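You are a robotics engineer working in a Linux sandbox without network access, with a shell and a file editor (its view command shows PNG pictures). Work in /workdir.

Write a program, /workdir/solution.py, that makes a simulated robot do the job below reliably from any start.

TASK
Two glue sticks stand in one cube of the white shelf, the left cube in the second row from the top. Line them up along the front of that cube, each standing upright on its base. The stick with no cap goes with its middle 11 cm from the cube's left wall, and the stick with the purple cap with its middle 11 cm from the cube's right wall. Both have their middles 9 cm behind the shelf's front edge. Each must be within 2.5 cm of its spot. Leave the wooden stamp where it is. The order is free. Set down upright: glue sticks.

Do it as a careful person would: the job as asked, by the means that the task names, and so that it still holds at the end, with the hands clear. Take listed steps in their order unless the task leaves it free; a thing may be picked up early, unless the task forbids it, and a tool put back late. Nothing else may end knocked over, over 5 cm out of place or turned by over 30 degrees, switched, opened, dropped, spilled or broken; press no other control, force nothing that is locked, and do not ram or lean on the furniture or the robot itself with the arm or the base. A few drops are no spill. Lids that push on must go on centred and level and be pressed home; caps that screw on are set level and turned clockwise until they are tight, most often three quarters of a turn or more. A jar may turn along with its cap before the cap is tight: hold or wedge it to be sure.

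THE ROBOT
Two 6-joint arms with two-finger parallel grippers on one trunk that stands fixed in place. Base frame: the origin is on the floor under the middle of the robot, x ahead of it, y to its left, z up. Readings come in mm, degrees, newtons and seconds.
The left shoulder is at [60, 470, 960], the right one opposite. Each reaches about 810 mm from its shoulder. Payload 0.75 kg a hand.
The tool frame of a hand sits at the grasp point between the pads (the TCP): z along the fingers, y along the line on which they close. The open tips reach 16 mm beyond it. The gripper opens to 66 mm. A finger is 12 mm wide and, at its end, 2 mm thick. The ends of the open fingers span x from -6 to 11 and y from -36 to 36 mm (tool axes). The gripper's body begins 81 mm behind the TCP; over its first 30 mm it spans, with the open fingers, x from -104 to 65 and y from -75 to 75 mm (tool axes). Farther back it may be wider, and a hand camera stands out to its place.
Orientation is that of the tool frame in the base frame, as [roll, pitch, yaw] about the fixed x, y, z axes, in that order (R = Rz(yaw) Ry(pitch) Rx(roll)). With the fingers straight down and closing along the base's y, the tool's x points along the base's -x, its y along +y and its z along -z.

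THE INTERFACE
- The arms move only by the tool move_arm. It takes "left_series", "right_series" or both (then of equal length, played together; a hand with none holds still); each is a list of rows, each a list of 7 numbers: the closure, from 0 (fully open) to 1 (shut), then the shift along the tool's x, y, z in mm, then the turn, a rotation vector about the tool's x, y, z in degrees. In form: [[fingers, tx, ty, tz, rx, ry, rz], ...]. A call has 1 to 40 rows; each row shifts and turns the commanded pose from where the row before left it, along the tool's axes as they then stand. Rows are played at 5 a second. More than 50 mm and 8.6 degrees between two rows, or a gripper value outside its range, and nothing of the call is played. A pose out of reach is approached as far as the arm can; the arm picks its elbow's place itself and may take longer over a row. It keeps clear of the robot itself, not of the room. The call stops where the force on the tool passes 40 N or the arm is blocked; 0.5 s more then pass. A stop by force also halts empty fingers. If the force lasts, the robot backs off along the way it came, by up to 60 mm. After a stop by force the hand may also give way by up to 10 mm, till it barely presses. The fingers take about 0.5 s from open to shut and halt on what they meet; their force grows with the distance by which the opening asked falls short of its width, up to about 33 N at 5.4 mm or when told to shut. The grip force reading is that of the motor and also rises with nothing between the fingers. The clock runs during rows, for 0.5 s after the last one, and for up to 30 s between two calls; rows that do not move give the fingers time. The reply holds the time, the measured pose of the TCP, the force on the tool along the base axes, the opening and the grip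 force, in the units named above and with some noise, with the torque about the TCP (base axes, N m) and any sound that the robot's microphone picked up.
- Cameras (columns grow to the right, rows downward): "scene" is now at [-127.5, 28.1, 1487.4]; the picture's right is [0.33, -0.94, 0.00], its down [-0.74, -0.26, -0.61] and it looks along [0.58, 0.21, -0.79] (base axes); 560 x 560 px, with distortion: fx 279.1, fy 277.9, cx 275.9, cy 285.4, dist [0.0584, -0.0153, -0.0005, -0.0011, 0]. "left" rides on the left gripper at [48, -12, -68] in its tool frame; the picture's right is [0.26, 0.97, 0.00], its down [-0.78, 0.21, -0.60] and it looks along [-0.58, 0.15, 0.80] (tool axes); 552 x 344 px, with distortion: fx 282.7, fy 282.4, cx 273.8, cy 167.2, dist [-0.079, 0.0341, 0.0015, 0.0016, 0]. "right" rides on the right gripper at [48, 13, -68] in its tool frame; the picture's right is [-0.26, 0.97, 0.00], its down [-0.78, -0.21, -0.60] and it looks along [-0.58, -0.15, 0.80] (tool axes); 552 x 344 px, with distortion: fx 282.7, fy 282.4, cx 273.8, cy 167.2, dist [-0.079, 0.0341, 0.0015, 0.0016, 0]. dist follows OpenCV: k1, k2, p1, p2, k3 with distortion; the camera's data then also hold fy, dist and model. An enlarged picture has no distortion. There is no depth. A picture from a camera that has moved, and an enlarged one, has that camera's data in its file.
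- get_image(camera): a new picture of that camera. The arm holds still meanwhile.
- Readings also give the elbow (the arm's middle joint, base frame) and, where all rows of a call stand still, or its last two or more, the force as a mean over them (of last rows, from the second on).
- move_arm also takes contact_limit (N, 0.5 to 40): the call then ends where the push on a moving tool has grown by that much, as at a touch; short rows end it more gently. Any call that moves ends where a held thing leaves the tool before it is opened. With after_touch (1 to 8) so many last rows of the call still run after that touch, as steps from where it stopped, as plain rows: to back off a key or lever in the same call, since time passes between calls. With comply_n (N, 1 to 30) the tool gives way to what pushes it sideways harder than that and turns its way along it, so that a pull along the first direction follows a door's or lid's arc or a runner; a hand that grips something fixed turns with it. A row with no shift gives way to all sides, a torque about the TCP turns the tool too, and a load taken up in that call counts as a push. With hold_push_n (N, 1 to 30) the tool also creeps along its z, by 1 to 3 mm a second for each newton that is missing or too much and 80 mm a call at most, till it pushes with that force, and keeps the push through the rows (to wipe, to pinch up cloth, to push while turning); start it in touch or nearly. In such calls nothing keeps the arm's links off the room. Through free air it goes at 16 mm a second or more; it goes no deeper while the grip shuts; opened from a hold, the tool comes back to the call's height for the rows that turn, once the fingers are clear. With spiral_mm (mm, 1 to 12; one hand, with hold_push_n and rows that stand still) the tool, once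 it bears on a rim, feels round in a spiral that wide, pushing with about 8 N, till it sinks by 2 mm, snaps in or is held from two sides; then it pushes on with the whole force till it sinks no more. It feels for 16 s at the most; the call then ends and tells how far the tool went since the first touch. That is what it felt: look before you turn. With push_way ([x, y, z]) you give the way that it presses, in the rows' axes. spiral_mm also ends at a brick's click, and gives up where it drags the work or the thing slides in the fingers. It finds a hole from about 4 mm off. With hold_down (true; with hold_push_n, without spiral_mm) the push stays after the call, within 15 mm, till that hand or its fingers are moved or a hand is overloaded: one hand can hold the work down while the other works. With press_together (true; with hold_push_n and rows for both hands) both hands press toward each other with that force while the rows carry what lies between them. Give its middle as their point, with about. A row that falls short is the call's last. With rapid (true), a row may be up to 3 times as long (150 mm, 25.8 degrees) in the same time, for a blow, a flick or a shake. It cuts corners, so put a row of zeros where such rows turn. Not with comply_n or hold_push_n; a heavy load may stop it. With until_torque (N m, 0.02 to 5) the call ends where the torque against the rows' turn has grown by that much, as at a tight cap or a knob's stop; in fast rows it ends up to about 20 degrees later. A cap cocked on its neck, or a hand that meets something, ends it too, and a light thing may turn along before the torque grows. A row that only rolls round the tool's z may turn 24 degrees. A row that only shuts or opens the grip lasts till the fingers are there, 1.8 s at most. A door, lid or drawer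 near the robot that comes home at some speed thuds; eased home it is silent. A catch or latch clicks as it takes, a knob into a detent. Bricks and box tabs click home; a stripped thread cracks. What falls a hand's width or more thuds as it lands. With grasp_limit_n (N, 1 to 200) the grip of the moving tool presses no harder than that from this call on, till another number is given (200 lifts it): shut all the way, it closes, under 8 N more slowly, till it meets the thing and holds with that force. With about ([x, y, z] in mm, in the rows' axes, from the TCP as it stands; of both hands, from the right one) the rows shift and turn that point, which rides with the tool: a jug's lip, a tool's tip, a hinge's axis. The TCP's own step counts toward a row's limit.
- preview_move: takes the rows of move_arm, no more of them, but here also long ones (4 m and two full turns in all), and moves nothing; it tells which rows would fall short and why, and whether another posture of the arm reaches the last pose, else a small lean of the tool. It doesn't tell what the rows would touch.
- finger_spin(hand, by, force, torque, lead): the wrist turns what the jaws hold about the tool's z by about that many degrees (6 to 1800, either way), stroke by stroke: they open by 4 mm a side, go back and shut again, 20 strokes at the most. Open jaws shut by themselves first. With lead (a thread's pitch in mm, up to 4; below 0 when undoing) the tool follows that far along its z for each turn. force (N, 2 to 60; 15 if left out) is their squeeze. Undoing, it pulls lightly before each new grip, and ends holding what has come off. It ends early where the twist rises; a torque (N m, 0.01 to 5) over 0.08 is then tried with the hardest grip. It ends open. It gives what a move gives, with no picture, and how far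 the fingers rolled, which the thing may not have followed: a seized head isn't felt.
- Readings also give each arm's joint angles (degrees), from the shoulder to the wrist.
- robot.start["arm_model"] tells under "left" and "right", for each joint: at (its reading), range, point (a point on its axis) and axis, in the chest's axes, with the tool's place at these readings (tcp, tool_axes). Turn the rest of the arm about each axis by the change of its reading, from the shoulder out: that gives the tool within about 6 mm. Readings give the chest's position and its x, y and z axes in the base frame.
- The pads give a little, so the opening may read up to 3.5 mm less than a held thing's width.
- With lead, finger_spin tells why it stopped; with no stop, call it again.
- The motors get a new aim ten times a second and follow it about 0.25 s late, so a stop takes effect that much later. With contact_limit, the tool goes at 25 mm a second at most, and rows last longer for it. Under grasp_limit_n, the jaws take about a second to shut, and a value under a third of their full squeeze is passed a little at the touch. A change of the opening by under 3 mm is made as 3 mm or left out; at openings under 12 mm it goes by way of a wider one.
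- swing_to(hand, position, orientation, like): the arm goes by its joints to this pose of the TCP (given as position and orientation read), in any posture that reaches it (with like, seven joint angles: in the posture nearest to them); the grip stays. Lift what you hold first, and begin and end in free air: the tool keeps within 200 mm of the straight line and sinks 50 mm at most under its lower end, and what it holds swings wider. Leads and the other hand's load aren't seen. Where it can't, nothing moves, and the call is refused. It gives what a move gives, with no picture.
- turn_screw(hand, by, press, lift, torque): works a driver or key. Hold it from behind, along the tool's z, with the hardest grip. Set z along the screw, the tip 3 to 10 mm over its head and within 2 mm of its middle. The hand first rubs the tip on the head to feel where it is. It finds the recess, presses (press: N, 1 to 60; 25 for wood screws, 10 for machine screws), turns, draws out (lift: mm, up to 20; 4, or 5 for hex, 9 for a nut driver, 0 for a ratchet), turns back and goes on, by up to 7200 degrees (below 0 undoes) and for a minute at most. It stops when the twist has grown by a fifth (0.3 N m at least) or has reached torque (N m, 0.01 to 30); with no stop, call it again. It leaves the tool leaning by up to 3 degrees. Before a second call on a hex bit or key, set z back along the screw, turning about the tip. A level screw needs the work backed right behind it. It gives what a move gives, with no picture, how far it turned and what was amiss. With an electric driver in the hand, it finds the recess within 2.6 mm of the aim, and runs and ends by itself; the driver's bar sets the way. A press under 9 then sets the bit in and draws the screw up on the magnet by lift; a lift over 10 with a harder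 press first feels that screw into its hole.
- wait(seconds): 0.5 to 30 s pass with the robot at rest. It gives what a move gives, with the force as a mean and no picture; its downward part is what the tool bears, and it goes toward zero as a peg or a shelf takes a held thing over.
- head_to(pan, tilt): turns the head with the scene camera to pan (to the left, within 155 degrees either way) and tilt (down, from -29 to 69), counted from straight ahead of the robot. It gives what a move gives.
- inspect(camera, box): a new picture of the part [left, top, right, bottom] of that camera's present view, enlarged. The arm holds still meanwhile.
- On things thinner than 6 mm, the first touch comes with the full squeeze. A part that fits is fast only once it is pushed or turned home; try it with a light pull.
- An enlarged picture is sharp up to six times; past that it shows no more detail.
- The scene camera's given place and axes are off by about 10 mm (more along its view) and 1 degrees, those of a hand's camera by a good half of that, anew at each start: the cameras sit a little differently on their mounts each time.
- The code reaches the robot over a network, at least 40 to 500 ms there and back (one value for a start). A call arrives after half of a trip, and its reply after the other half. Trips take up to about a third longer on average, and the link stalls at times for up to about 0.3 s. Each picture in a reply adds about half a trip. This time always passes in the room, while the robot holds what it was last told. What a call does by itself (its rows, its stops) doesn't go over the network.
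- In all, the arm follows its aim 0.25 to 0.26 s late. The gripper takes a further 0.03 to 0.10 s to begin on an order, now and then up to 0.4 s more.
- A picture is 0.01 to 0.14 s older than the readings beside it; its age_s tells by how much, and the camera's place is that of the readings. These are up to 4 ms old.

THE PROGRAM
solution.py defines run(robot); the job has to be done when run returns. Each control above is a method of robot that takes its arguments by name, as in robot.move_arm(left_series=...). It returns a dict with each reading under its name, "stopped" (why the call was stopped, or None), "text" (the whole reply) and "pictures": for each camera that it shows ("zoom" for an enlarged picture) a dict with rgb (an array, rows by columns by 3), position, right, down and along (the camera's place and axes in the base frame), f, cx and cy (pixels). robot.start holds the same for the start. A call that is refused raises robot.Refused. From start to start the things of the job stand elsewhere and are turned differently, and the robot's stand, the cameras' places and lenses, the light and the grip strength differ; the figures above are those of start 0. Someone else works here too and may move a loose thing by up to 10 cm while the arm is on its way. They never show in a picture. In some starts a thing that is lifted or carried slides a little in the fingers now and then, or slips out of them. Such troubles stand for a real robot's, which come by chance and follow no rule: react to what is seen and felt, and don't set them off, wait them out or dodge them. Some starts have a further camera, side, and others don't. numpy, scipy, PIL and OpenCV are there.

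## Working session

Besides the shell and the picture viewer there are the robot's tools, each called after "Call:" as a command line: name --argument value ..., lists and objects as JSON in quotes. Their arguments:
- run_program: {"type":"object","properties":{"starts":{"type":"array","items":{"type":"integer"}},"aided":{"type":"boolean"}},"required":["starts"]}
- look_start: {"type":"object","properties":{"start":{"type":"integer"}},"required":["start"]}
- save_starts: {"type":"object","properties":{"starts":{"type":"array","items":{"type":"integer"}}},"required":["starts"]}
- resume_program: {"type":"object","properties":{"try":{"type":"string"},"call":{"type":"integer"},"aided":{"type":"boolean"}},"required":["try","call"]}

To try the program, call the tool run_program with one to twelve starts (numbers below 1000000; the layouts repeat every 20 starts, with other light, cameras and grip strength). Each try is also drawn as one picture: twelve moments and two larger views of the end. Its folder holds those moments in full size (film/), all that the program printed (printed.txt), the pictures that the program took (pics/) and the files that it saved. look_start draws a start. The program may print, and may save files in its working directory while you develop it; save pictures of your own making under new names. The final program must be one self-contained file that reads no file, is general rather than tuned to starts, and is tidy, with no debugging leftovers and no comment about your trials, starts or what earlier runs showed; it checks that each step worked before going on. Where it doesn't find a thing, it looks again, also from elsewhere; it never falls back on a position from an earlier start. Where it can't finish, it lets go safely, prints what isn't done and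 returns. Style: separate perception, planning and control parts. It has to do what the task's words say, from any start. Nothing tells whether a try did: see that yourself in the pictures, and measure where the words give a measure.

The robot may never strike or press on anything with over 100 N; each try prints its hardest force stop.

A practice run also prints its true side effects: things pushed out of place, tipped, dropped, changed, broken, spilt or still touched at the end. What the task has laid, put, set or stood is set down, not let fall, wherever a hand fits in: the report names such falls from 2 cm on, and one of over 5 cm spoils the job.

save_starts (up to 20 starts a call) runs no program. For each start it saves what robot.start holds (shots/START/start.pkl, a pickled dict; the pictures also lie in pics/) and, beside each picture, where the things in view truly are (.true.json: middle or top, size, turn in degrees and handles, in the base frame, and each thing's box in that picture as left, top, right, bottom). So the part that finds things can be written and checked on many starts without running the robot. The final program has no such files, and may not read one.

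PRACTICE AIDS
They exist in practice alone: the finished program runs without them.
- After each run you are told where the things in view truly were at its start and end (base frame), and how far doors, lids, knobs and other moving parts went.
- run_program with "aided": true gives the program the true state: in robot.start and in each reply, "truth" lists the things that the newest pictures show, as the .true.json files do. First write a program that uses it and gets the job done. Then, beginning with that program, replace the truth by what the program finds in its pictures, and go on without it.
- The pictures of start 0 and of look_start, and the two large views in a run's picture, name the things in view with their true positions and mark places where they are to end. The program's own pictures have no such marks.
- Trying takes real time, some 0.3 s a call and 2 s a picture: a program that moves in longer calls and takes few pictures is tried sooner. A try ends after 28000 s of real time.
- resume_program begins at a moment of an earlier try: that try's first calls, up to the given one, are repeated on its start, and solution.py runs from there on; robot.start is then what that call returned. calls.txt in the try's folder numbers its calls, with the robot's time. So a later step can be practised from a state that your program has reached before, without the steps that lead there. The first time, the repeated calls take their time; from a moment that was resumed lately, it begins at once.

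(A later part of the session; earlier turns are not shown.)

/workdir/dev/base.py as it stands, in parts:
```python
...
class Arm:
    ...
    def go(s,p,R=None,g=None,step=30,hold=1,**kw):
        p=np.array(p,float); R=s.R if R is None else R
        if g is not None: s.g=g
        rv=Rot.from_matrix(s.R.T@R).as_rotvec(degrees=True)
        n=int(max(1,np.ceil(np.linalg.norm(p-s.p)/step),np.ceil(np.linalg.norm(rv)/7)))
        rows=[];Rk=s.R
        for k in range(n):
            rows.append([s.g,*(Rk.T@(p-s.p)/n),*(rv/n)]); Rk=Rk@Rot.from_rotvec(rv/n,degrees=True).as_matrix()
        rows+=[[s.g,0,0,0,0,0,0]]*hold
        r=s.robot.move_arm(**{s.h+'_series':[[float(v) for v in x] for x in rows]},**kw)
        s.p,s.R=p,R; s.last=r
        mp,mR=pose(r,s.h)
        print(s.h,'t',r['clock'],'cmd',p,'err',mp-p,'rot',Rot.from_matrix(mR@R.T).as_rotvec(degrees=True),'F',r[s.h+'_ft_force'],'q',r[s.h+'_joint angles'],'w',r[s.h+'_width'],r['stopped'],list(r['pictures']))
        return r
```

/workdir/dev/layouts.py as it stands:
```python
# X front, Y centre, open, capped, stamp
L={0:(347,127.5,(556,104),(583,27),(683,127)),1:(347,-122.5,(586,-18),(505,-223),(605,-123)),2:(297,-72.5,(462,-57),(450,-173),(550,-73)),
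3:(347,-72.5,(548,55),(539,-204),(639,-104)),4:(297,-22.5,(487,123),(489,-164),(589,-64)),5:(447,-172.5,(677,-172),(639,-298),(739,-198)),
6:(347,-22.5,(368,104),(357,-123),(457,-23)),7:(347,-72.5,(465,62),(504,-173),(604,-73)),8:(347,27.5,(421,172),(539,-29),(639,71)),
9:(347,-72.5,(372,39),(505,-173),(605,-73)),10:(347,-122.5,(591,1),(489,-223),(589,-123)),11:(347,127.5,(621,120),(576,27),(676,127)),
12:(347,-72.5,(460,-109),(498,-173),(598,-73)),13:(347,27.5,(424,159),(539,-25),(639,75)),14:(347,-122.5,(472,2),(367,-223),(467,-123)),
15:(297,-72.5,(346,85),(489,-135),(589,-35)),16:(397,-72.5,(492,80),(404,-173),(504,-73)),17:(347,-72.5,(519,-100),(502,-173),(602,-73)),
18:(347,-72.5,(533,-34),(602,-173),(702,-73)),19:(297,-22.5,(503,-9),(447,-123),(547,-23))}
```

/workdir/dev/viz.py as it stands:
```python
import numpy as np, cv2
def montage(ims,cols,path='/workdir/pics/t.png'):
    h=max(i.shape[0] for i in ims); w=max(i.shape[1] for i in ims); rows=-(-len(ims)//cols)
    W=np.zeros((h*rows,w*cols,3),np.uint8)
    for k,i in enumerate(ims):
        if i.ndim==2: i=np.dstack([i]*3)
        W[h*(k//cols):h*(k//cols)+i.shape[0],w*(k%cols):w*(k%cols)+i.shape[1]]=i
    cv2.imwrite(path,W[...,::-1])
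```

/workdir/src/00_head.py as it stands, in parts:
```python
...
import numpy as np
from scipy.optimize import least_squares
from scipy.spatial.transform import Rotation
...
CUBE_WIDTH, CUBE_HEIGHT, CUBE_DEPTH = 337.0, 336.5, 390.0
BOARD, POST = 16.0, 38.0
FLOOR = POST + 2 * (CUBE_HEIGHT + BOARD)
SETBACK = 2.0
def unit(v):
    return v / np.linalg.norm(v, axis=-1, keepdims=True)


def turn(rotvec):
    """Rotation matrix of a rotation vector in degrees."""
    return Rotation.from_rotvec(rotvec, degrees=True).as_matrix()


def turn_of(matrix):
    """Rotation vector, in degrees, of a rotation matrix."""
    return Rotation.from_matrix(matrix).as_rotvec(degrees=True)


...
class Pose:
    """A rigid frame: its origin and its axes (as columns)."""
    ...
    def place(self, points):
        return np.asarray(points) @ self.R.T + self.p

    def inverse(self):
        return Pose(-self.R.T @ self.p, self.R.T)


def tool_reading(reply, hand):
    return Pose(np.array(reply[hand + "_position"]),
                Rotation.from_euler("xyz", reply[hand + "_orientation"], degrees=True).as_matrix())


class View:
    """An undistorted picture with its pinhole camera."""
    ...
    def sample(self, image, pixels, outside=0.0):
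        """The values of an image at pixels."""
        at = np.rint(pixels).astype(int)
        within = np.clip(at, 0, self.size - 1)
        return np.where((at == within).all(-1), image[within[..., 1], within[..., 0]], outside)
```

View /workdir/pics/t.png

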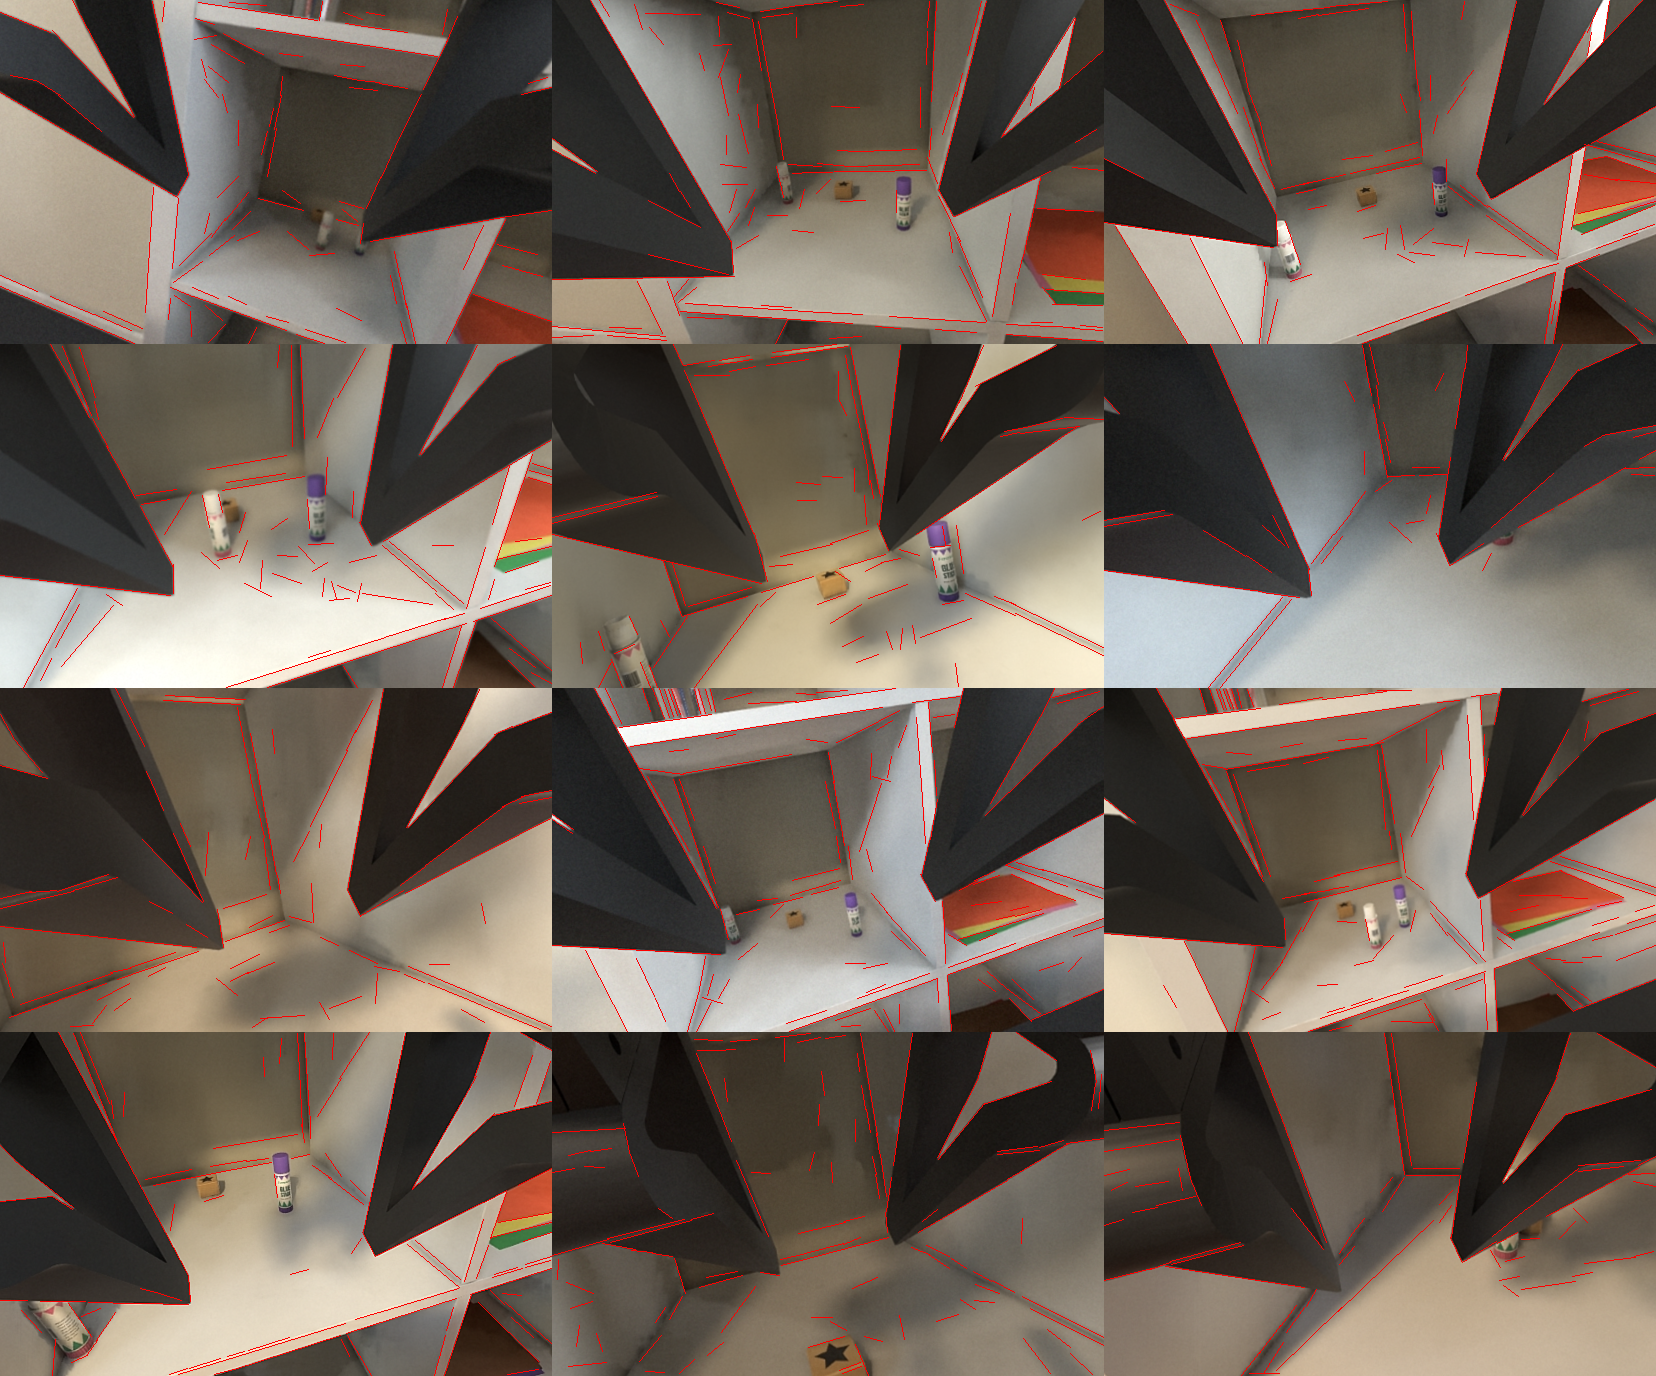

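```bash
cd /workdir; python3 - <<'E'
s=open('src/00_head.py').read()
s=s.replace("from scipy.optimize","from scipy.ndimage import gaussian_filter1d\nfrom scipy.optimize")
s+='''
    @cached_property
    def log_rgb(self):
        return np.log(cv2.GaussianBlur(self.rgb.astype(np.float32), (0, 0), 0.6) + 12.0)
'''
open('src/00_head.py','w').write(s)
E
cat > src/10_edges.py <<'E'


CHUNK = 22


def edge_chunks(view, camera, edges, visible):
    """Cut model edges into pieces about CHUNK pixels long: their middles, directions and edge numbers."""
    points = np.linspace(edges[:, 0], edges[:, 1], 200, axis=1)
    local = camera.inverse().place(points)
    pixels = view.pixels(local)
    shown = (local[..., 2] > 15) & ~view.sample(view.hidden, pixels, True) & visible(points, camera.p)
    steps = np.linalg.norm(np.diff(pixels, axis=1), axis=2) * (shown[:, 1:] & shown[:, :-1])
    run = np.cumsum(steps, 1)
    number, index = np.nonzero((np.diff((run + CHUNK / 2) // CHUNK, axis=1, prepend=0) > 0)
                               & (run[:, -1:] - run > CHUNK / 4))
    return points[number, index], unit(pixels[number, index + 1] - pixels[number, index]), number


def edge_candidates(view, middles, directions, creases, reach, keep=6):
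    """Offsets across each piece at which the picture has a sharp step (or a dark crease), with weights."""
    normals = directions[:, ::-1] * [-1, 1]
    across, along = np.arange(-reach - 3, reach + 4), np.linspace(-0.45, 0.45, 11) * CHUNK
    spots = (middles[:, None, None] + across[:, None, None] * normals[:, None, None]
             + along[:, None] * directions[:, None, None]).astype(np.float32)
    strips = cv2.remap(view.log_rgb, spots.reshape(len(spots), -1, 2), None, cv2.INTER_LINEAR,
                       borderMode=cv2.BORDER_REPLICATE).reshape(*spots.shape[:3], 3)
    profile = strips.mean(2)
    grey = profile.mean(2, keepdims=True)
    profile = np.concatenate([grey, 1.5 * (profile - grey)], 2)
    fine, coarse = (np.linalg.norm(gaussian_filter1d(profile, s, 1, order=1), axis=2) for s in (1.0, 3.5))
    dark = 4 * gaussian_filter1d(np.gradient(grey[..., 0], axis=1), 2.0, 1, order=1)
    strength = np.where(creases[:, None], dark, fine - 0.9 * coarse)
    before, here, after = strength[:, :-2], strength[:, 1:-1], strength[:, 2:]
    clear = ~view.sample(view.hidden, spots[:, 1:-1, ::5], True).any(2)
    peak = (here > before) & (here >= after) & (here > 0) & clear
    weights = np.where(peak, here ** 2 / (here ** 2 + 0.006 ** 2), 0.0)
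    offsets = across[1:-1] + np.clip((after - before) / np.maximum(4 * here - 2 * before - 2 * after, 1e-9), -1, 1)
    best = np.argsort(-weights, axis=1)[:, :keep]
    return np.take_along_axis(offsets, best, 1), np.take_along_axis(weights, best, 1), normals


def nudged(camera, change):
    """The camera turned about its own place (change[:3], degrees) and shifted (change[3:], mm)."""
    return Pose(camera.p + change[3:], turn(change[:3]) @ camera.R)


def align(view, camera, spread, edges, creases, visible, tries=150, rounds=3, dbg=None):
    """The camera pose near the given one that lays model edges on the picture's edges.

    spread is the covariance of the expected change (see nudged). Returns the pose, its support and covariance.
    """
    stiffness = np.linalg.inv(spread)
    changes = np.random.default_rng(0).multivariate_normal(np.zeros(6), 1.5 * spread, tries)
    change, support, information = np.zeros(6), 0.0, stiffness
    for round_ in range(rounds):
        pose = nudged(camera, change)
        points, directions, number = edge_chunks(view, pose, edges, visible)
        if len(points) < 4:
            return camera, 0.0, spread
        middles = view.pixels(pose.inverse().place(points))
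        moved = np.stack([view.pixels(nudged(camera, change + 0.05 * step).inverse().place(points))
                          for step in np.eye(6)], 2)
        slopes = np.einsum("ni,nij->nj", directions[:, ::-1] * [-1, 1], moved - middles[..., None]) / 0.05
        doubt = np.sqrt(np.median(np.einsum("ni,ij,nj->n", slopes, spread, slopes))) if round_ == 0 else 4.0 / round_
        offsets, weights, normals = edge_candidates(view, middles, directions, creases[number], int(4 + 3 * doubt))
        outer = (slopes[:, :, None] * slopes[:, None]).reshape(-1, 36)
        for blur in np.geomspace(max(0.6 * doubt, 1.2), 1.0 if round_ else 1.6, 14):
            expected = (changes - change) @ slopes.T
            likely = weights * np.exp(-0.5 * ((offsets - expected[..., None]) / blur) ** 2)
            share = likely / (likely.sum(2, keepdims=True) + 0.15) / (1.5 * blur) ** 2
            informations = stiffness + (share.sum(2) @ outer).reshape(-1, 6, 6)
            pull = (share * (offsets + (slopes @ change)[:, None])).sum(2) @ slopes
            changes = np.linalg.solve(informations, pull[..., None])[..., 0]
        scores = np.log(1 + likely.max(2) / 0.3).sum(1) - 0.5 * np.einsum("si,ij,sj->s", changes, stiffness, changes)
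        best = scores.argmax()
        if dbg is not None: dbg.update(points=points,normals=normals,found=middles+normals*offsets[np.arange(len(points)),likely[best].argmax(1)][:,None],w=likely[best].max(1),number=number)
        change, changes, information = changes[best], changes[best:best + 1], informations[best]
        support = scores[best] - 0.5 * len(points)
    return nudged(camera, change), support, np.linalg.inv(information)


def covariance(degrees, mm):
    return np.diag(np.concatenate([np.broadcast_to(degrees, 3), np.broadcast_to(mm, 3)]) ** 2.0)


def shelf_edges():
    """The edges of all cubes of the shelf, and which of them are inner corners."""
    edges, creases = [], []
    for column, row in product(range(2), range(-1, 2)):
        ys = np.array([-0.5, 0.5]) * CUBE_WIDTH - column * (CUBE_WIDTH + BOARD)
        zs = FLOOR + row * (CUBE_HEIGHT + BOARD) + np.array([0, CUBE_HEIGHT])
        for x in (SETBACK, CUBE_DEPTH):
            edges += [[(x, ys[0], z), (x, ys[1], z)] for z in zs] + [[(x, y, zs[0]), (x, y, zs[1])] for y in ys]
        edges += [[(SETBACK, y, z), (CUBE_DEPTH, y, z)] for y, z in product(ys, zs)]
        creases += [False] * 8 + [True] * 4
    for y in (CUBE_WIDTH / 2 + POST, -1.5 * CUBE_WIDTH - BOARD - POST):
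        edges.append([(0, y, 300), (0, y, FLOOR + 2 * CUBE_HEIGHT)])
        creases.append(False)
    return np.array(edges, float), np.array(creases)


SHELF_EDGES, SHELF_CREASES = shelf_edges()


def seen_through_front(points, eye):
    """Which points of the shelf's edges an eye sees through the opening of their own cube."""
    pitch = np.array([CUBE_WIDTH + BOARD, CUBE_HEIGHT + BOARD])
    origin = np.array([0.0, FLOOR + CUBE_HEIGHT / 2])
    middle = origin + np.rint((points[..., 1:] - origin) / pitch) * pitch
    part = np.clip((SETBACK - eye[0]) / np.maximum(points[..., :1] - eye[0], 1e-6), 0, 1)
    entry = eye[1:] + part * (points[..., 1:] - eye[1:])
    inside = (np.abs(entry - middle) < (pitch - BOARD) / 2).all(-1)
    return np.where(points[..., 0] <= SETBACK + 1e-6, eye[0] < 0, inside)
E
cat > dev/common.py <<'E'
import sys,pickle,glob,time,json; sys.path.insert(0,'/workdir/dev')
from viz import *
from layouts import L
import numpy as np
np.set_printoptions(precision=1,suppress=True,linewidth=200)
for f in sorted(glob.glob('/workdir/src/*.py')): exec(compile(open(f).read(),f,'exec'))
def datasets():
    for f in sorted(glob.glob('/workdir/runs/00[45]*/out.pkl')):
        d=pickle.load(open(f,'rb')); d['n']=int(f.split('start')[1].split('/')[0]); d['Y']=L[d['n']%20][1]; yield d
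def dots(im,uv,col=(255,0,0),r=1):
    for u in np.reshape(uv,(-1,2)):
        if abs(u).max()<3000: cv2.circle(im,(int(round(u[0]*16)),int(round(u[1]*16))),r*16,col,-1,cv2.LINE_AA,4)
E
cat > /tmp/f.py <<'E'
import sys; sys.path.insert(0,'dev')
from common import *
def fedges(w,q):
    zt,x0,x1,yi,yo,xa,ya,xb,yb=q; E=[]
    for s in (1,-1):
        A=(x0,s*(w/2+yi),zt); B=(x1,s*(w/2+yi),zt); C=(x1,s*(w/2+yo),zt)
        E+=[[A,(xa,s*(w/2+ya),-45)],[A,B],[C,(xb,s*(w/2+yb),-30)]]
    return np.array(E,float)
q0=np.array([15,0,10.5,0,2,-23,7,19,21.])
allv=lambda P,e:True
obs=[];ims=[];cams=[]
def add(ci,r,h,c,start=None):
    v=View(c); m=tool_reading(r,h).inverse()@v.pose; w=r[h+'_width']; dbg={}
    S=covariance(0.6,5); S[3:,3:]+=64*np.outer(m.R[:,2],m.R[:,2])
    E=fedges(w,q0)
    if start is None: pose,sup,cov=align(v,m,S,E,np.zeros(6,bool),allv,dbg=dbg,rounds=4); cams.append(m)
    else: pose,sup,cov=align(v,start,S/30,E,np.zeros(6,bool),allv,dbg=dbg,rounds=4)
    ok=dbg['w']>0.3; n=dbg['number']; t=np.linalg.norm(dbg['points']-E[n,0],axis=1)/np.linalg.norm(E[n,1]-E[n,0],axis=1)
    if ok.mean()>0.6: obs.append((len(cams)-1,v,w,n[ok],t[ok],dbg['found'][ok],dbg['normals'][ok]))
    im=v.rgb.copy(); dots(im,v.pixels(pose.inverse().place(np.linspace(E[:,0],E[:,1],15)))); cv2.putText(im,'%.0f %.2f'%(sup,ok.mean()),(5,20),0,0.6,(0,255,0)); ims.append(im)
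    return pose
import os
if os.path.exists('/tmp/q.npy'): q0=np.load('/tmp/q.npy')
for d in datasets():
    pose=None
    for k in (3,7):
        name,h,r,c=d['out'][k]; pose=add(0,r,h,c,pose)
for i in range(20):
    s=pickle.load(open(f'shots/{i}/start.pkl','rb'))
    for h in ('left','right'): add(0,s,h,s['pictures'][h])
montage(ims[:12],3)
def res(x):
    q=x[:9]; D=x[9:].reshape(-1,6); out=[(q-q0)/3,(D/[.6,.6,.6,6,6,7]).ravel(),[(q[3]-0)/0.3]]
    for ci,v,w,n,t,f,nm in obs:
        E=fedges(w,q); P=E[n,0]+t[:,None]*(E[n,1]-E[n,0])
        out.append(((v.pixels(nudged(cams[ci],D[ci]).inverse().place(P))-f)*nm).sum(1)/0.7)
    return np.concatenate(out)
r=least_squares(res,np.r_[q0,np.zeros(6*len(cams))],loss='soft_l1',max_nfev=12)
print(len(obs),len(ims),np.round(r.x[:9],2).tolist(),np.std(r.fun[400:])*.7); D=r.x[9:].reshape(-1,6); print(D.mean(0),D.std(0),abs(D).max(0)); np.save('/tmp/q.npy',r.x[:9])
loc=np.array([c.R.T@d[3:] for c,d in zip(cams,D)]); print(loc.T)
E
rm -f /tmp/q.npy; time python3 /tmp/f.py;  python3 /tmp/f.py
```

```text
63 64 [14.55, -1.64, 7.43, 0.01, 4.25, -20.86, 4.94, 17.83, 19.59] 4.950960907453918
[-0.2 -0.1  0.1  0.1 -0.1 -0.2] [0.8 0.9 0.8 3.5 2.2 3.1] [2.  2.7 2.9 8.3 4.5 7. ]
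[[-2.7  1.3 -1.  -3.1 -0.9 -1.9  2.4 -0.7 -1.6  1.7  1.2  4.   0.8 -0.2 -0.   3.3  0.   1.1 -1.3 -0.1  1.5 -1.6  0.5 -1.7 -1.2 -1.8 -2.   0.6 -2.1  0.8  2.7 -0.6  1.3 -2.3 -1.3  1.2  2.8 -0.4 -1.2
   3.5  1.9  2.7 -1.6 -1.1  2.5 -2.9  0.4  1.8 -2.8  1.2  0.9 -1.2]
 [-2.6  4.  -3.3 -1.  -2.   1.4  2.3  1.5  1.2  6.7  1.   3.2 -0.3 -2.8  0.   0.1 -0.7 -3.6 -1.3 -1.7 -0.7  0.3  5.9 -0.8 -2.2  3.1 -5.7 -0.4 -1.  -1.   1.4  3.3 -0.7  2.2 -1.6 -1.1  4.   2.  -0.3
   2.2 -0.1  0.8  2.2  3.8 -0.9 -1.2 -3.7 -2.5 -2.5 -0.3 -0.5 -3.7]
 [-6.5  8.5  5.8  0.4 -4.   7.9  5.   5.9 -2.6 -3.8 -6.7 -5.5 -3.5  1.3  0.  -1.5 -1.3 -5.3  2.7 -4.2  1.1  4.5  3.5 -2.  -5.4  5.5 -6.6 -4.4 -6.8  2.5  1.2  5.7 -1.5 -2.  -5.3  1.4  6.5  3.9 -2.4
  -1.2  3.3  1.8  0.4 -2.3  4.1  2.4 -1.3 -2.3 -1.  -4.8  0.7 -3.6]]
63 64 [14.93, -1.16, 7.13, -0.2, 4.06, -20.51, 4.61, 18.09, 18.54] 3.4435473670658174
[-0.1 -0.2 -0.  -0.  -0.1 -0.1] [1.  1.5 0.8 2.3 1.3 1.1] [2.1 3.8 1.8 5.6 2.7 3. ]
[[-1.3  0.6 -0.7 -1.9 -0.6 -1.1  1.  -1.  -0.4  1.   0.8  2.4  0.5 -0.1  0.   2.1 -0.1  0.7 -0.9  0.1  0.9 -0.9  0.2 -1.1 -0.3 -1.1 -0.8  0.4 -0.1  0.4  1.6 -0.3  0.9 -1.8 -0.5  0.8  1.6 -0.2 -0.7
   2.3  1.3  1.9 -0.9 -0.7  1.7 -2.1  0.3  1.2 -1.9  0.4  0.6 -1. ]
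 [-2.2  3.4 -1.6 -0.5 -1.7  1.8  2.4  2.2  1.3  4.3 -0.   1.9 -0.5 -1.7  0.  -0.  -0.6 -2.7 -0.5 -1.4 -0.4  0.4  4.2 -0.8 -1.9  2.4 -2.7 -0.4 -4.4 -0.4  1.1  2.7 -0.6  1.3 -1.5 -0.4  3.4  1.9 -0.7
   1.5  0.4  0.9  1.6  2.8 -0.3 -0.6 -2.4 -1.7 -1.1 -0.6 -0.2 -2.8]
 [-3.3  3.4  2.   0.4 -2.6  3.3  3.   3.2 -1.2 -0.6 -2.5 -1.8 -1.5  0.3 -0.  -0.9 -0.9 -2.4  0.8 -1.9  0.7  1.7  2.3 -1.  -2.2  2.3 -2.5 -1.7 -3.9  1.2  0.8  2.4 -0.8 -0.4 -2.1  0.7  2.7  2.  -1.5
  -0.3  1.5  0.8  0.6 -0.4  1.3  1.  -1.2 -1.4 -0.7 -1.8  0.5 -2. ]]
real	0m9.783s
user	0m11.667s
sys	0m0.302s
```

View /workdir/pics/t.png

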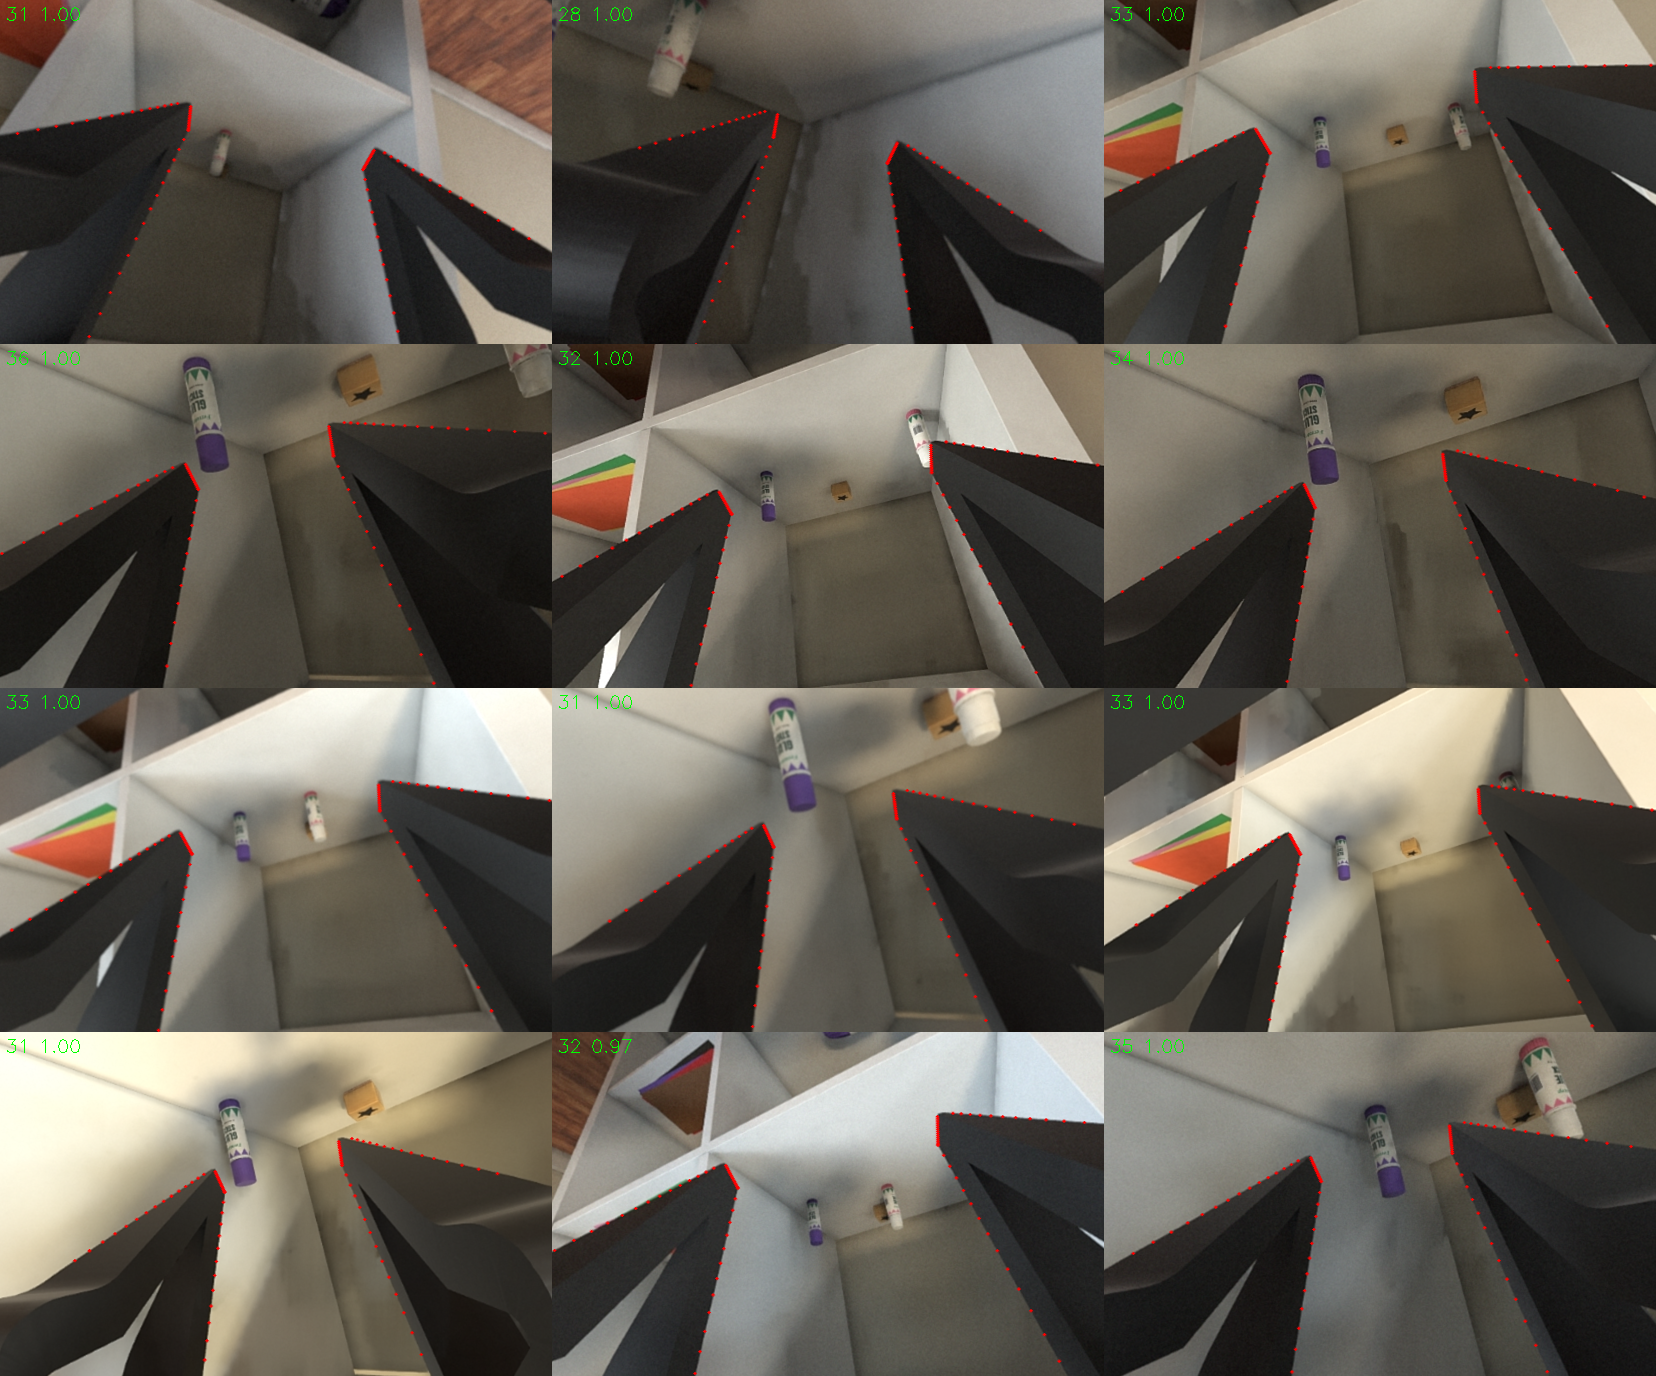

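```bash
cd /workdir; python3 - <<'E'
s=open('src/10_edges.py').read()
s=s.replace("creases, reach, keep=6)","creases, reach, faint, keep=6)").replace("0.006 ** 2","faint ** 2").replace("tries=150, rounds=3,","faint=0.006, tries=150, rounds=3,").replace("int(4 + 3 * doubt))","int(4 + 3 * doubt), faint)")
open('src/10_edges.py','w').write(s)
s=open('/tmp/f.py').read()
s=s.replace("rounds=4","rounds=4,faint=0.04").replace("cams.append(m)","cams.append(m); D0.append(np.r_[turn_of(pose.R@m.R.T),pose.p-m.p])").replace("cams=[]","cams=[];D0=[]").replace("np.zeros(6*len(cams))","np.ravel(D0)").replace("max_nfev=12","max_nfev=40").replace("(3,7)","(3,7,8)").replace("np.std(r.fun[400:])","np.median(abs(r.fun[400:]))").replace("print(loc.T)","print(loc.std(0)); print('single vs joint',(D-D0).std(0),abs(D-D0).max(0))")
open('/tmp/f.py','w').write(s)
E
rm /tmp/q.npy; for i in 1 2 3 4; do python3 /tmp/f.py; done
```

```text
76 76 [12.33, -1.12, 8.58, 0.09, 2.09, -22.43, 6.04, 17.07, 20.69] 0.10242844426823844
[ 0.  -0.   0.   0.4  0.4 -3. ] [0.4 0.4 0.5 4.7 3.3 5.1] [ 0.9  1.1  1.3 14.4  8.6 15.7]
[3.1 3.5 6.1]
single vs joint [0.3 0.2 0.2 0.2 0.7 0.3] [0.8 0.6 0.7 1.8 2.4 3.4]
75 76 [13.92, -1.55, 8.13, 0.07, 2.12, -23.04, 5.99, 16.91, 21.35] 0.0879565134599684
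[-0.   0.   0.   0.2  0.2 -1.7] [0.3 0.4 0.4 4.5 3.  5.2] [ 0.8  1.   1.4 13.9  6.3 14.1]
[2.9 3.4 6. ]
single vs joint [0.2 0.1 0.1 2.4 1.2 2.4] [ 0.7  0.4  0.6 16.9  8.4 16. ]
75 76 [14.26, -1.68, 7.99, 0.08, 2.11, -23.23, 6.0, 16.84, 21.51] 0.08852909881466703
[-0.   0.   0.   0.1  0.2 -1.3] [0.3 0.4 0.4 4.5 3.  5.2] [ 0.8  1.   1.4 13.8  6.3 13.8]
[2.9 3.4 6. ]
single vs joint [0.1 0.1 0.1 2.5 1.2 2. ] [ 0.7  0.5  0.6 18.1  8.2 14. ]
75 76 [14.4, -1.73, 7.94, 0.08, 2.12, -23.3, 6.0, 16.83, 21.54] 0.08930325918023962
[-0.   0.   0.   0.   0.2 -1.2] [0.3 0.4 0.4 4.5 3.  5.2] [ 0.8  1.1  1.4 13.7  6.3 13.6]
[2.9 3.4 6. ]
single vs joint [0.1 0.1 0.1 2.5 1.2 2. ] [ 0.7  0.5  0.6 18.2  8.3 14.3]
```

```bash
cd /workdir; cat >> src/10_edges.py <<'E'


FINGER = [(15.6, -1.7, 8.0, 0.1, 2.1), (-36.0, -20.5, 18.2, 5.2, 24.6), (-55.0, -28.0, 30.0, 7.0, 28.0),
          (-80.0, -21.0, 21.0, 9.0, 29.0)]


def corners(sections):
    """The corners of a solid given by its cross-sections (z, least x, most x, least y, most y)."""
    return np.array([[(x0, y0, z), (x1, y0, z), (x1, y1, z), (x0, y1, z)] for z, x0, x1, y0, y1 in sections], float)


def fingers(opening):
    return [(corners(FINGER) + [0, opening / 2, 0]) * [1, side, 1] for side in (1, -1)]


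def hide_fingers(view, mount, opening):
    """Mark the part of a hand camera's picture that its own fingers cover."""
    mask = np.zeros(view.hidden.shape, np.uint8)
    for finger in fingers(opening):
        for near, far in zip(finger, finger[1:]):
            local = mount.inverse().place(np.linspace(near, far, 12).reshape(-1, 3))
            local = local[local[:, 2] > 4]
            if len(local) > 2:
                cv2.fillConvexPoly(mask, cv2.convexHull(np.rint(view.pixels(local)).astype(np.int32)), 1)
    view.hidden = cv2.dilate(mask, np.ones((7, 7), np.uint8)) > 0


def find_mount(view, nominal, opening):
    """Where a hand camera truly sits on its tool, from the outline of the fingers."""
    outline = []
    for tip, root in (finger[:2] for finger in fingers(opening)):
        outline += [(tip[0], root[0]), (tip[0], tip[1]), (tip[2], 0.15 * tip[2] + 0.85 * root[2])]
    fits = [align(view, Pose(nominal.p + ahead * nominal.R[:, 2], nominal.R), covariance(0.5, 4.0),
                  np.array(outline), np.zeros(len(outline), bool), lambda points, eye: True, faint=0.04, rounds=4)
            for ahead in (-14, -7, 0, 7, 14)]
    return max(fits, key=lambda fit: fit[1])[:2]
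E
cat > /tmp/k.py <<'E'
import sys; sys.path.insert(0,'dev')
from common import *
ims=[];rows=[];edge_res={}
for d in datasets():
    name,h,r,c=d['out'][0]; v=View(c); nom=tool_reading(r,h).inverse()@v.pose; m,sup=find_mount(v,nom,r[h+'_width'])
    ms=[]
    for k in (2,3,4,5,6,7):
        name,h,r,c=d['out'][k]; v=View(c); m2,s2=find_mount(v,nom,r[h+'_width']); ms.append(round(np.linalg.norm(m2.inverse().p-m.inverse().p),1))
    print(d['n'],h,'mount',m.p-nom.p,round(sup),np.array(ms))
    shelf=Pose(np.array([d['X'],d['Y'],0.]),np.eye(3))
    for name,h,r,c in d['out']:
        v=View(c); hide_fingers(v,m,r[h+'_width']); read=shelf.inverse()@v.pose@nom.inverse(); dbg={}
        t=time.time(); cam,sup,cov=align(v,read@m,covariance(3,7),SHELF_EDGES,SHELF_CREASES,seen_through_front,dbg=dbg); t=time.time()-t
        T=cam@m.inverse()
        if d['n'] in (20,21,27,22,24): print('   %-8s sup %5.1f n %d'%(name,sup,len(dbg['w'])),'dp',T.p-read.p,'rot',turn_of(T.R@read.R.T),'tool',turn_of(read.R.T@T.R),'sd',np.sqrt(np.diag(cov)))
        rows.append((d['n'],h,name,r,read,T,cov,sup,v,cam,dbg,m))
        im=v.rgb.copy(); im[v.hidden]//=2; dots(im,v.pixels(cam.inverse().place(dbg['points'])),r=2); dots(im,dbg['found'][dbg['w']>0.2],(0,255,0)); ims.append(im[::-1,::-1])
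pickle.dump(rows,open('/tmp/rows.pkl','wb')); print(t)
montage(ims[::10][:9],3)
E
python3 /tmp/k.py
```

```text
20 left mount [ 4.8 -4.7 -2.9] 26 [0.2 0.1 0.2 6.  0.3 6.4]
   far      sup  69.2 n 101 dp [ 1.2  0.  -2. ] rot [-1.5 -0.1  2.9] tool [-0.6 -0.1 -3.2] sd [0.1 0.2 0.2 0.7 1.8 1.2]
   farzoom  sup  59.2 n 87 dp [ 0.1 -3.4 -2.3] rot [-1.3 -0.2  3.1] tool [-0.9 -0.2 -3.2] sd [0.1 0.1 0.2 0.7 1.6 1.2]
   mid1     sup  58.4 n 95 dp [ 0.5 -4.   0.1] rot [-0.7  0.3  3.5] tool [-1.   0.1 -3.5] sd [0.2 0.2 0.2 1.  1.7 1.4]
   mid2     sup  47.0 n 77 dp [ 1.   0.7 -1.7] rot [-1.1 -0.2  2.9] tool [-0.4 -0.  -3.1] sd [0.2 0.2 0.2 0.9 1.6 1.6]
   near     sup  45.0 n 69 dp [ 1.7 -4.1 -2. ] rot [-0.5 -0.3  3.5] tool [-1.  -0.3 -3.4] sd [0.2 0.2 0.2 0.7 2.2 0.9]
   in1      sup  19.8 n 35 dp [ 7.2 -1.5 -1.9] rot [-1.8 -0.2  3.1] tool [-0.9 -0.2 -3.4] sd [0.4 0.2 0.5 1.7 4.3 1.6]
   in2      sup  14.9 n 24 dp [0.4 2.5 2.3] rot [-0.9  0.8  3.4] tool [-0.3  0.  -3.6] sd [0.4 0.7 0.6 2.7 4.7 4. ]
   in3      sup  24.9 n 35 dp [-0.5 -0.6 -1. ] rot [-2.  -1.   2.4] tool [-0.1 -0.3 -3.3] sd [0.3 0.5 0.6 6.7 4.9 3.8]
   near2    sup  47.3 n 69 dp [ 1.7 -5.  -2. ] rot [-0.4 -0.4  3.6] tool [-1.1 -0.3 -3.5] sd [0.3 0.2 0.2 0.7 2.2 1. ]
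21 right mount [-9.2  1.7  6.5] 31 [0.  0.  0.  7.7 0.1 0.1]
   far      sup  79.3 n 115 dp [4.6 9.  4.5] rot [ 0.8 -4.   1.8] tool [-1.8 -4.  -0.9] sd [0.1 0.2 0.1 0.8 1.3 1. ]
   farzoom  sup  53.9 n 77 dp [4.3 6.6 2.4] rot [ 1.1 -4.2  1.9] tool [-2.  -4.2 -0.8] sd [0.1 0.1 0.1 0.6 1.2 1.3]
   mid1     sup  60.5 n 91 dp [5.5 7.2 1.8] rot [-0.7 -3.7  2.1] tool [ 0.7 -3.2 -2.7] sd [0.2 0.2 0.2 0.8 1.7 1.6]
   mid2     sup  56.3 n 91 dp [4.8 5.  4.2] rot [-0.3 -3.8  1.8] tool [-1.1 -3.8 -1.5] sd [0.1 0.2 0.2 0.7 1.3 1.4]
   near     sup  42.3 n 66 dp [4.5 6.2 1.8] rot [-1.  -3.4  2.2] tool [ 0.  -3.5 -2.4] sd [0.2 0.2 0.2 0.6 1.7 1. ]
   in1      sup  21.8 n 31 dp [-3.9 10.2  5.8] rot [-0.6 -1.9  3.3] tool [-1.9 -1.9 -2.7] sd [0.3 0.2 0.5 1.8 3.5 1.6]
   in2      sup  14.7 n 21 dp [-0.1  2.3  1.6] rot [-2.4 -2.1  2.6] tool [ 1.8 -0.  -3.7] sd [0.4 0.6 0.7 6.8 4.9 4.6]
   in3      sup  26.8 n 40 dp [8.9 8.7 1.9] rot [-1.2 -3.4  2.5] tool [-1.8 -3.6 -1.7] sd [0.3 0.5 0.6 1.7 4.3 3.5]
   near2    sup  30.4 n 46 dp [5.1 6.6 1.6] rot [-1.1 -3.4  2. ] tool [ 0.2 -3.5 -2.2] sd [0.4 0.3 0.3 0.9 3.4 1.1]
27 right mount [-0.6  0.4  7.3] 31 [0.  0.  0.1 0.4 0.4 0.4]
   far      sup  86.1 n 124 dp [-1.7  8.8  3.6] rot [ 0.3 -2.1  3.5] tool [-2.4 -2.1 -2.6] sd [0.1 0.2 0.1 0.8 1.4 1.1]
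   farzoom  sup  64.3 n 104 dp [-1.9  9.1  2.1] rot [ 0.3 -2.2  3.3] tool [-2.3 -2.2 -2.5] sd [0.1 0.1 0.1 0.5 1.  1.1]
   mid1     sup  61.6 n 96 dp [-2.1 11.4  3.5] rot [-0.  -2.5  3.6] tool [-0.9 -2.4 -3.6] sd [0.2 0.2 0.2 0.9 1.5 1.6]
   mid2     sup  62.1 n 103 dp [-0.5  8.3  3.8] rot [ 0.  -2.2  3.4] tool [-1.9 -2.2 -2.8] sd [0.1 0.2 0.2 0.6 1.3 1.4]
   near     sup  55.3 n 78 dp [-0.8  9.7  1.4] rot [-0.3 -2.4  3.6] tool [-1.2 -2.5 -3.3] sd [0.2 0.2 0.2 0.5 1.6 0.8]
   in1      sup  15.2 n 35 dp [-4.1  8.1  6.6] rot [ 0.2 -0.9  3. ] tool [-2.3 -0.9 -2. ] sd [0.3 0.2 0.5 1.7 3.7 1.5]
   in2      sup  15.9 n 26 dp [-2.6  3.8  3.3] rot [-0.2 -3.1  3.8] tool [ 0.3 -2.2 -4.4] sd [0.5 0.7 0.6 3.1 4.4 4.2]
   in3      sup  29.8 n 39 dp [ 2.8 10.3  1.9] rot [-1.1 -1.7  4.5] tool [-2.9 -1.9 -3.5] sd [0.3 0.5 0.6 1.5 4.6 3.3]
   near2    sup  42.0 n 59 dp [-0.8  9.6  1.8] rot [-0.3 -2.3  3.7] tool [-1.3 -2.4 -3.4] sd [0.2 0.2 0.2 0.8 1.6 0.9]
22 right mount [ 1.6 -2.7  1.9] 29 [0.1 0.2 0.2 0.4 0.3 0.2]
   far      sup  79.5 n 122 dp [ 9.5 -3.7  1.7] rot [ 0.5 -1.9 -1.9] tool [ 0.8 -1.9  1.8] sd [0.1 0.2 0.1 0.7 1.3 1. ]
   farzoom  sup  58.9 n 85 dp [ 7.1 -2.4  0.8] rot [ 0.1 -2.1 -1.8] tool [ 1.  -2.1  1.5] sd [0.1 0.1 0.1 0.7 1.6 1.3]
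   mid1     sup  69.8 n 103 dp [ 9.  -1.   0.5] rot [-0.5 -1.3 -2.1] tool [ 1.8 -1.   1.4] sd [0.1 0.2 0.1 0.7 1.3 1.4]
   mid2     sup  52.6 n 95 dp [ 8.  -7.2  2.3] rot [-0.1 -1.4 -1.6] tool [ 0.7 -1.4  1.5] sd [0.1 0.2 0.2 0.7 1.4 1.6]
   near     sup  54.7 n 80 dp [ 6.8 -3.4  0.7] rot [-0.9 -1.4 -1.6] tool [ 1.5 -1.4  1.1] sd [0.1 0.2 0.2 0.5 1.3 0.9]
   in1      sup  28.5 n 40 dp [ 5.6 -3.8 -1.1] rot [ 0.3 -2.5 -1.9] tool [ 1.1 -2.5  1.5] sd [0.2 0.3 0.5 1.3 3.8 2.2]
   in2      sup  14.9 n 24 dp [ 1.3 -2.6  0.7] rot [-2.   0.9 -1. ] tool [1.3 2.  0.5] sd [0.4 0.6 0.7 6.8 5.1 4.4]
   in3      sup  24.5 n 40 dp [ 4.  -2.1  3.6] rot [-0.  -1.4 -1.1] tool [ 0.4 -1.3  1.1] sd [0.3 0.5 0.6 2.  4.1 3.6]
   near2    sup  54.4 n 72 dp [ 7.5 -3.3  0.6] rot [-0.7 -1.5 -1.8] tool [ 1.4 -1.5  1.4] sd [0.1 0.2 0.2 0.6 1.3 0.9]
24 right mount [ 4.1 -0.6 -1.4] 29 [0.  0.  0.  0.7 0.7 0.5]
   far      sup  69.7 n 120 dp [ 8.5 -4.8  2.5] rot [ 1.7 -0.8 -3.3] tool [ 0.7 -0.8  3.7] sd [0.1 0.2 0.2 0.7 1.4 1.1]
   farzoom  sup  53.4 n 86 dp [ 6.1 -3.1  0.8] rot [ 1.3 -1.1 -3.3] tool [ 1.  -1.1  3.4] sd [0.2 0.1 0.2 0.8 1.8 1.3]
   mid1     sup  67.9 n 105 dp [ 7.5 -1.7  2.2] rot [ 0.6 -0.2 -3.8] tool [ 1.3 -0.3  3.6] sd [0.1 0.2 0.1 0.7 1.2 1.4]
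   mid2     sup  52.1 n 99 dp [ 8.4 -4.3  0.9] rot [ 0.8 -0.8 -3.9] tool [ 1.1 -0.7  3.9] sd [0.1 0.2 0.1 0.7 1.2 1.6]
   near     sup  51.2 n 80 dp [ 6.7 -4.   1. ] rot [ 0.4 -0.7 -3.5] tool [ 1.1 -0.6  3.3] sd [0.1 0.2 0.2 0.6 1.3 0.9]
   in1      sup  23.8 n 39 dp [ 5.6 -7.2 -3.3] rot [ 1.6 -1.7 -1.9] tool [ 0.2 -1.7  2.4] sd [0.3 0.3 0.5 1.4 3.9 2.3]
   in2      sup  13.4 n 25 dp [-0.2 -4.6  0.7] rot [-0.1  1.5 -2.6] tool [0.3 1.2 2.8] sd [0.4 0.7 0.6 3.4 4.4 3.8]
   in3      sup  33.0 n 39 dp [ 3.2 -1.7  2.8] rot [ 1.6 -1.7 -2.4] tool [ 0.2 -1.1  3.1] sd [0.3 0.5 0.6 1.9 4.4 3.6]
   near2    sup  50.1 n 79 dp [ 6.4 -4.3  1.1] rot [ 0.4 -0.7 -3.5] tool [ 1.1 -0.6  3.4] sd [0.1 0.2 0.2 0.6 1.3 0.9]
25 right mount [-4.4 -2.2  5. ] 30 [0.2 0.1 0.1 0.3 0.2 0.3]
26 right mount [-5.7  1.8  2.7] 32 [0.  0.  0.  0.3 0.3 0.1]
30 right mount [-4.6 -1.6  3.5] 32 [0.1 0.1 0.1 0.2 0.2 0.1]
32 right mount [ 0.6 -1.4 -2.5] 31 [0.1 0.1 0.1 0.4 0.4 0.2]
35 right mount [ -5.7  -0.  -10.4] 24 [21.   0.   0.  22.9 22.9  7.9]
36 right mount [ 3.4  1.9 -8.8] 23 [0.1 0.1 0.1 7.3 0.  7.7]
39 right mount [-1.9  5.  -7.2] 25 [0.1 0.1 0.1 0.1 0.1 6.7]
0.038677215576171875
```

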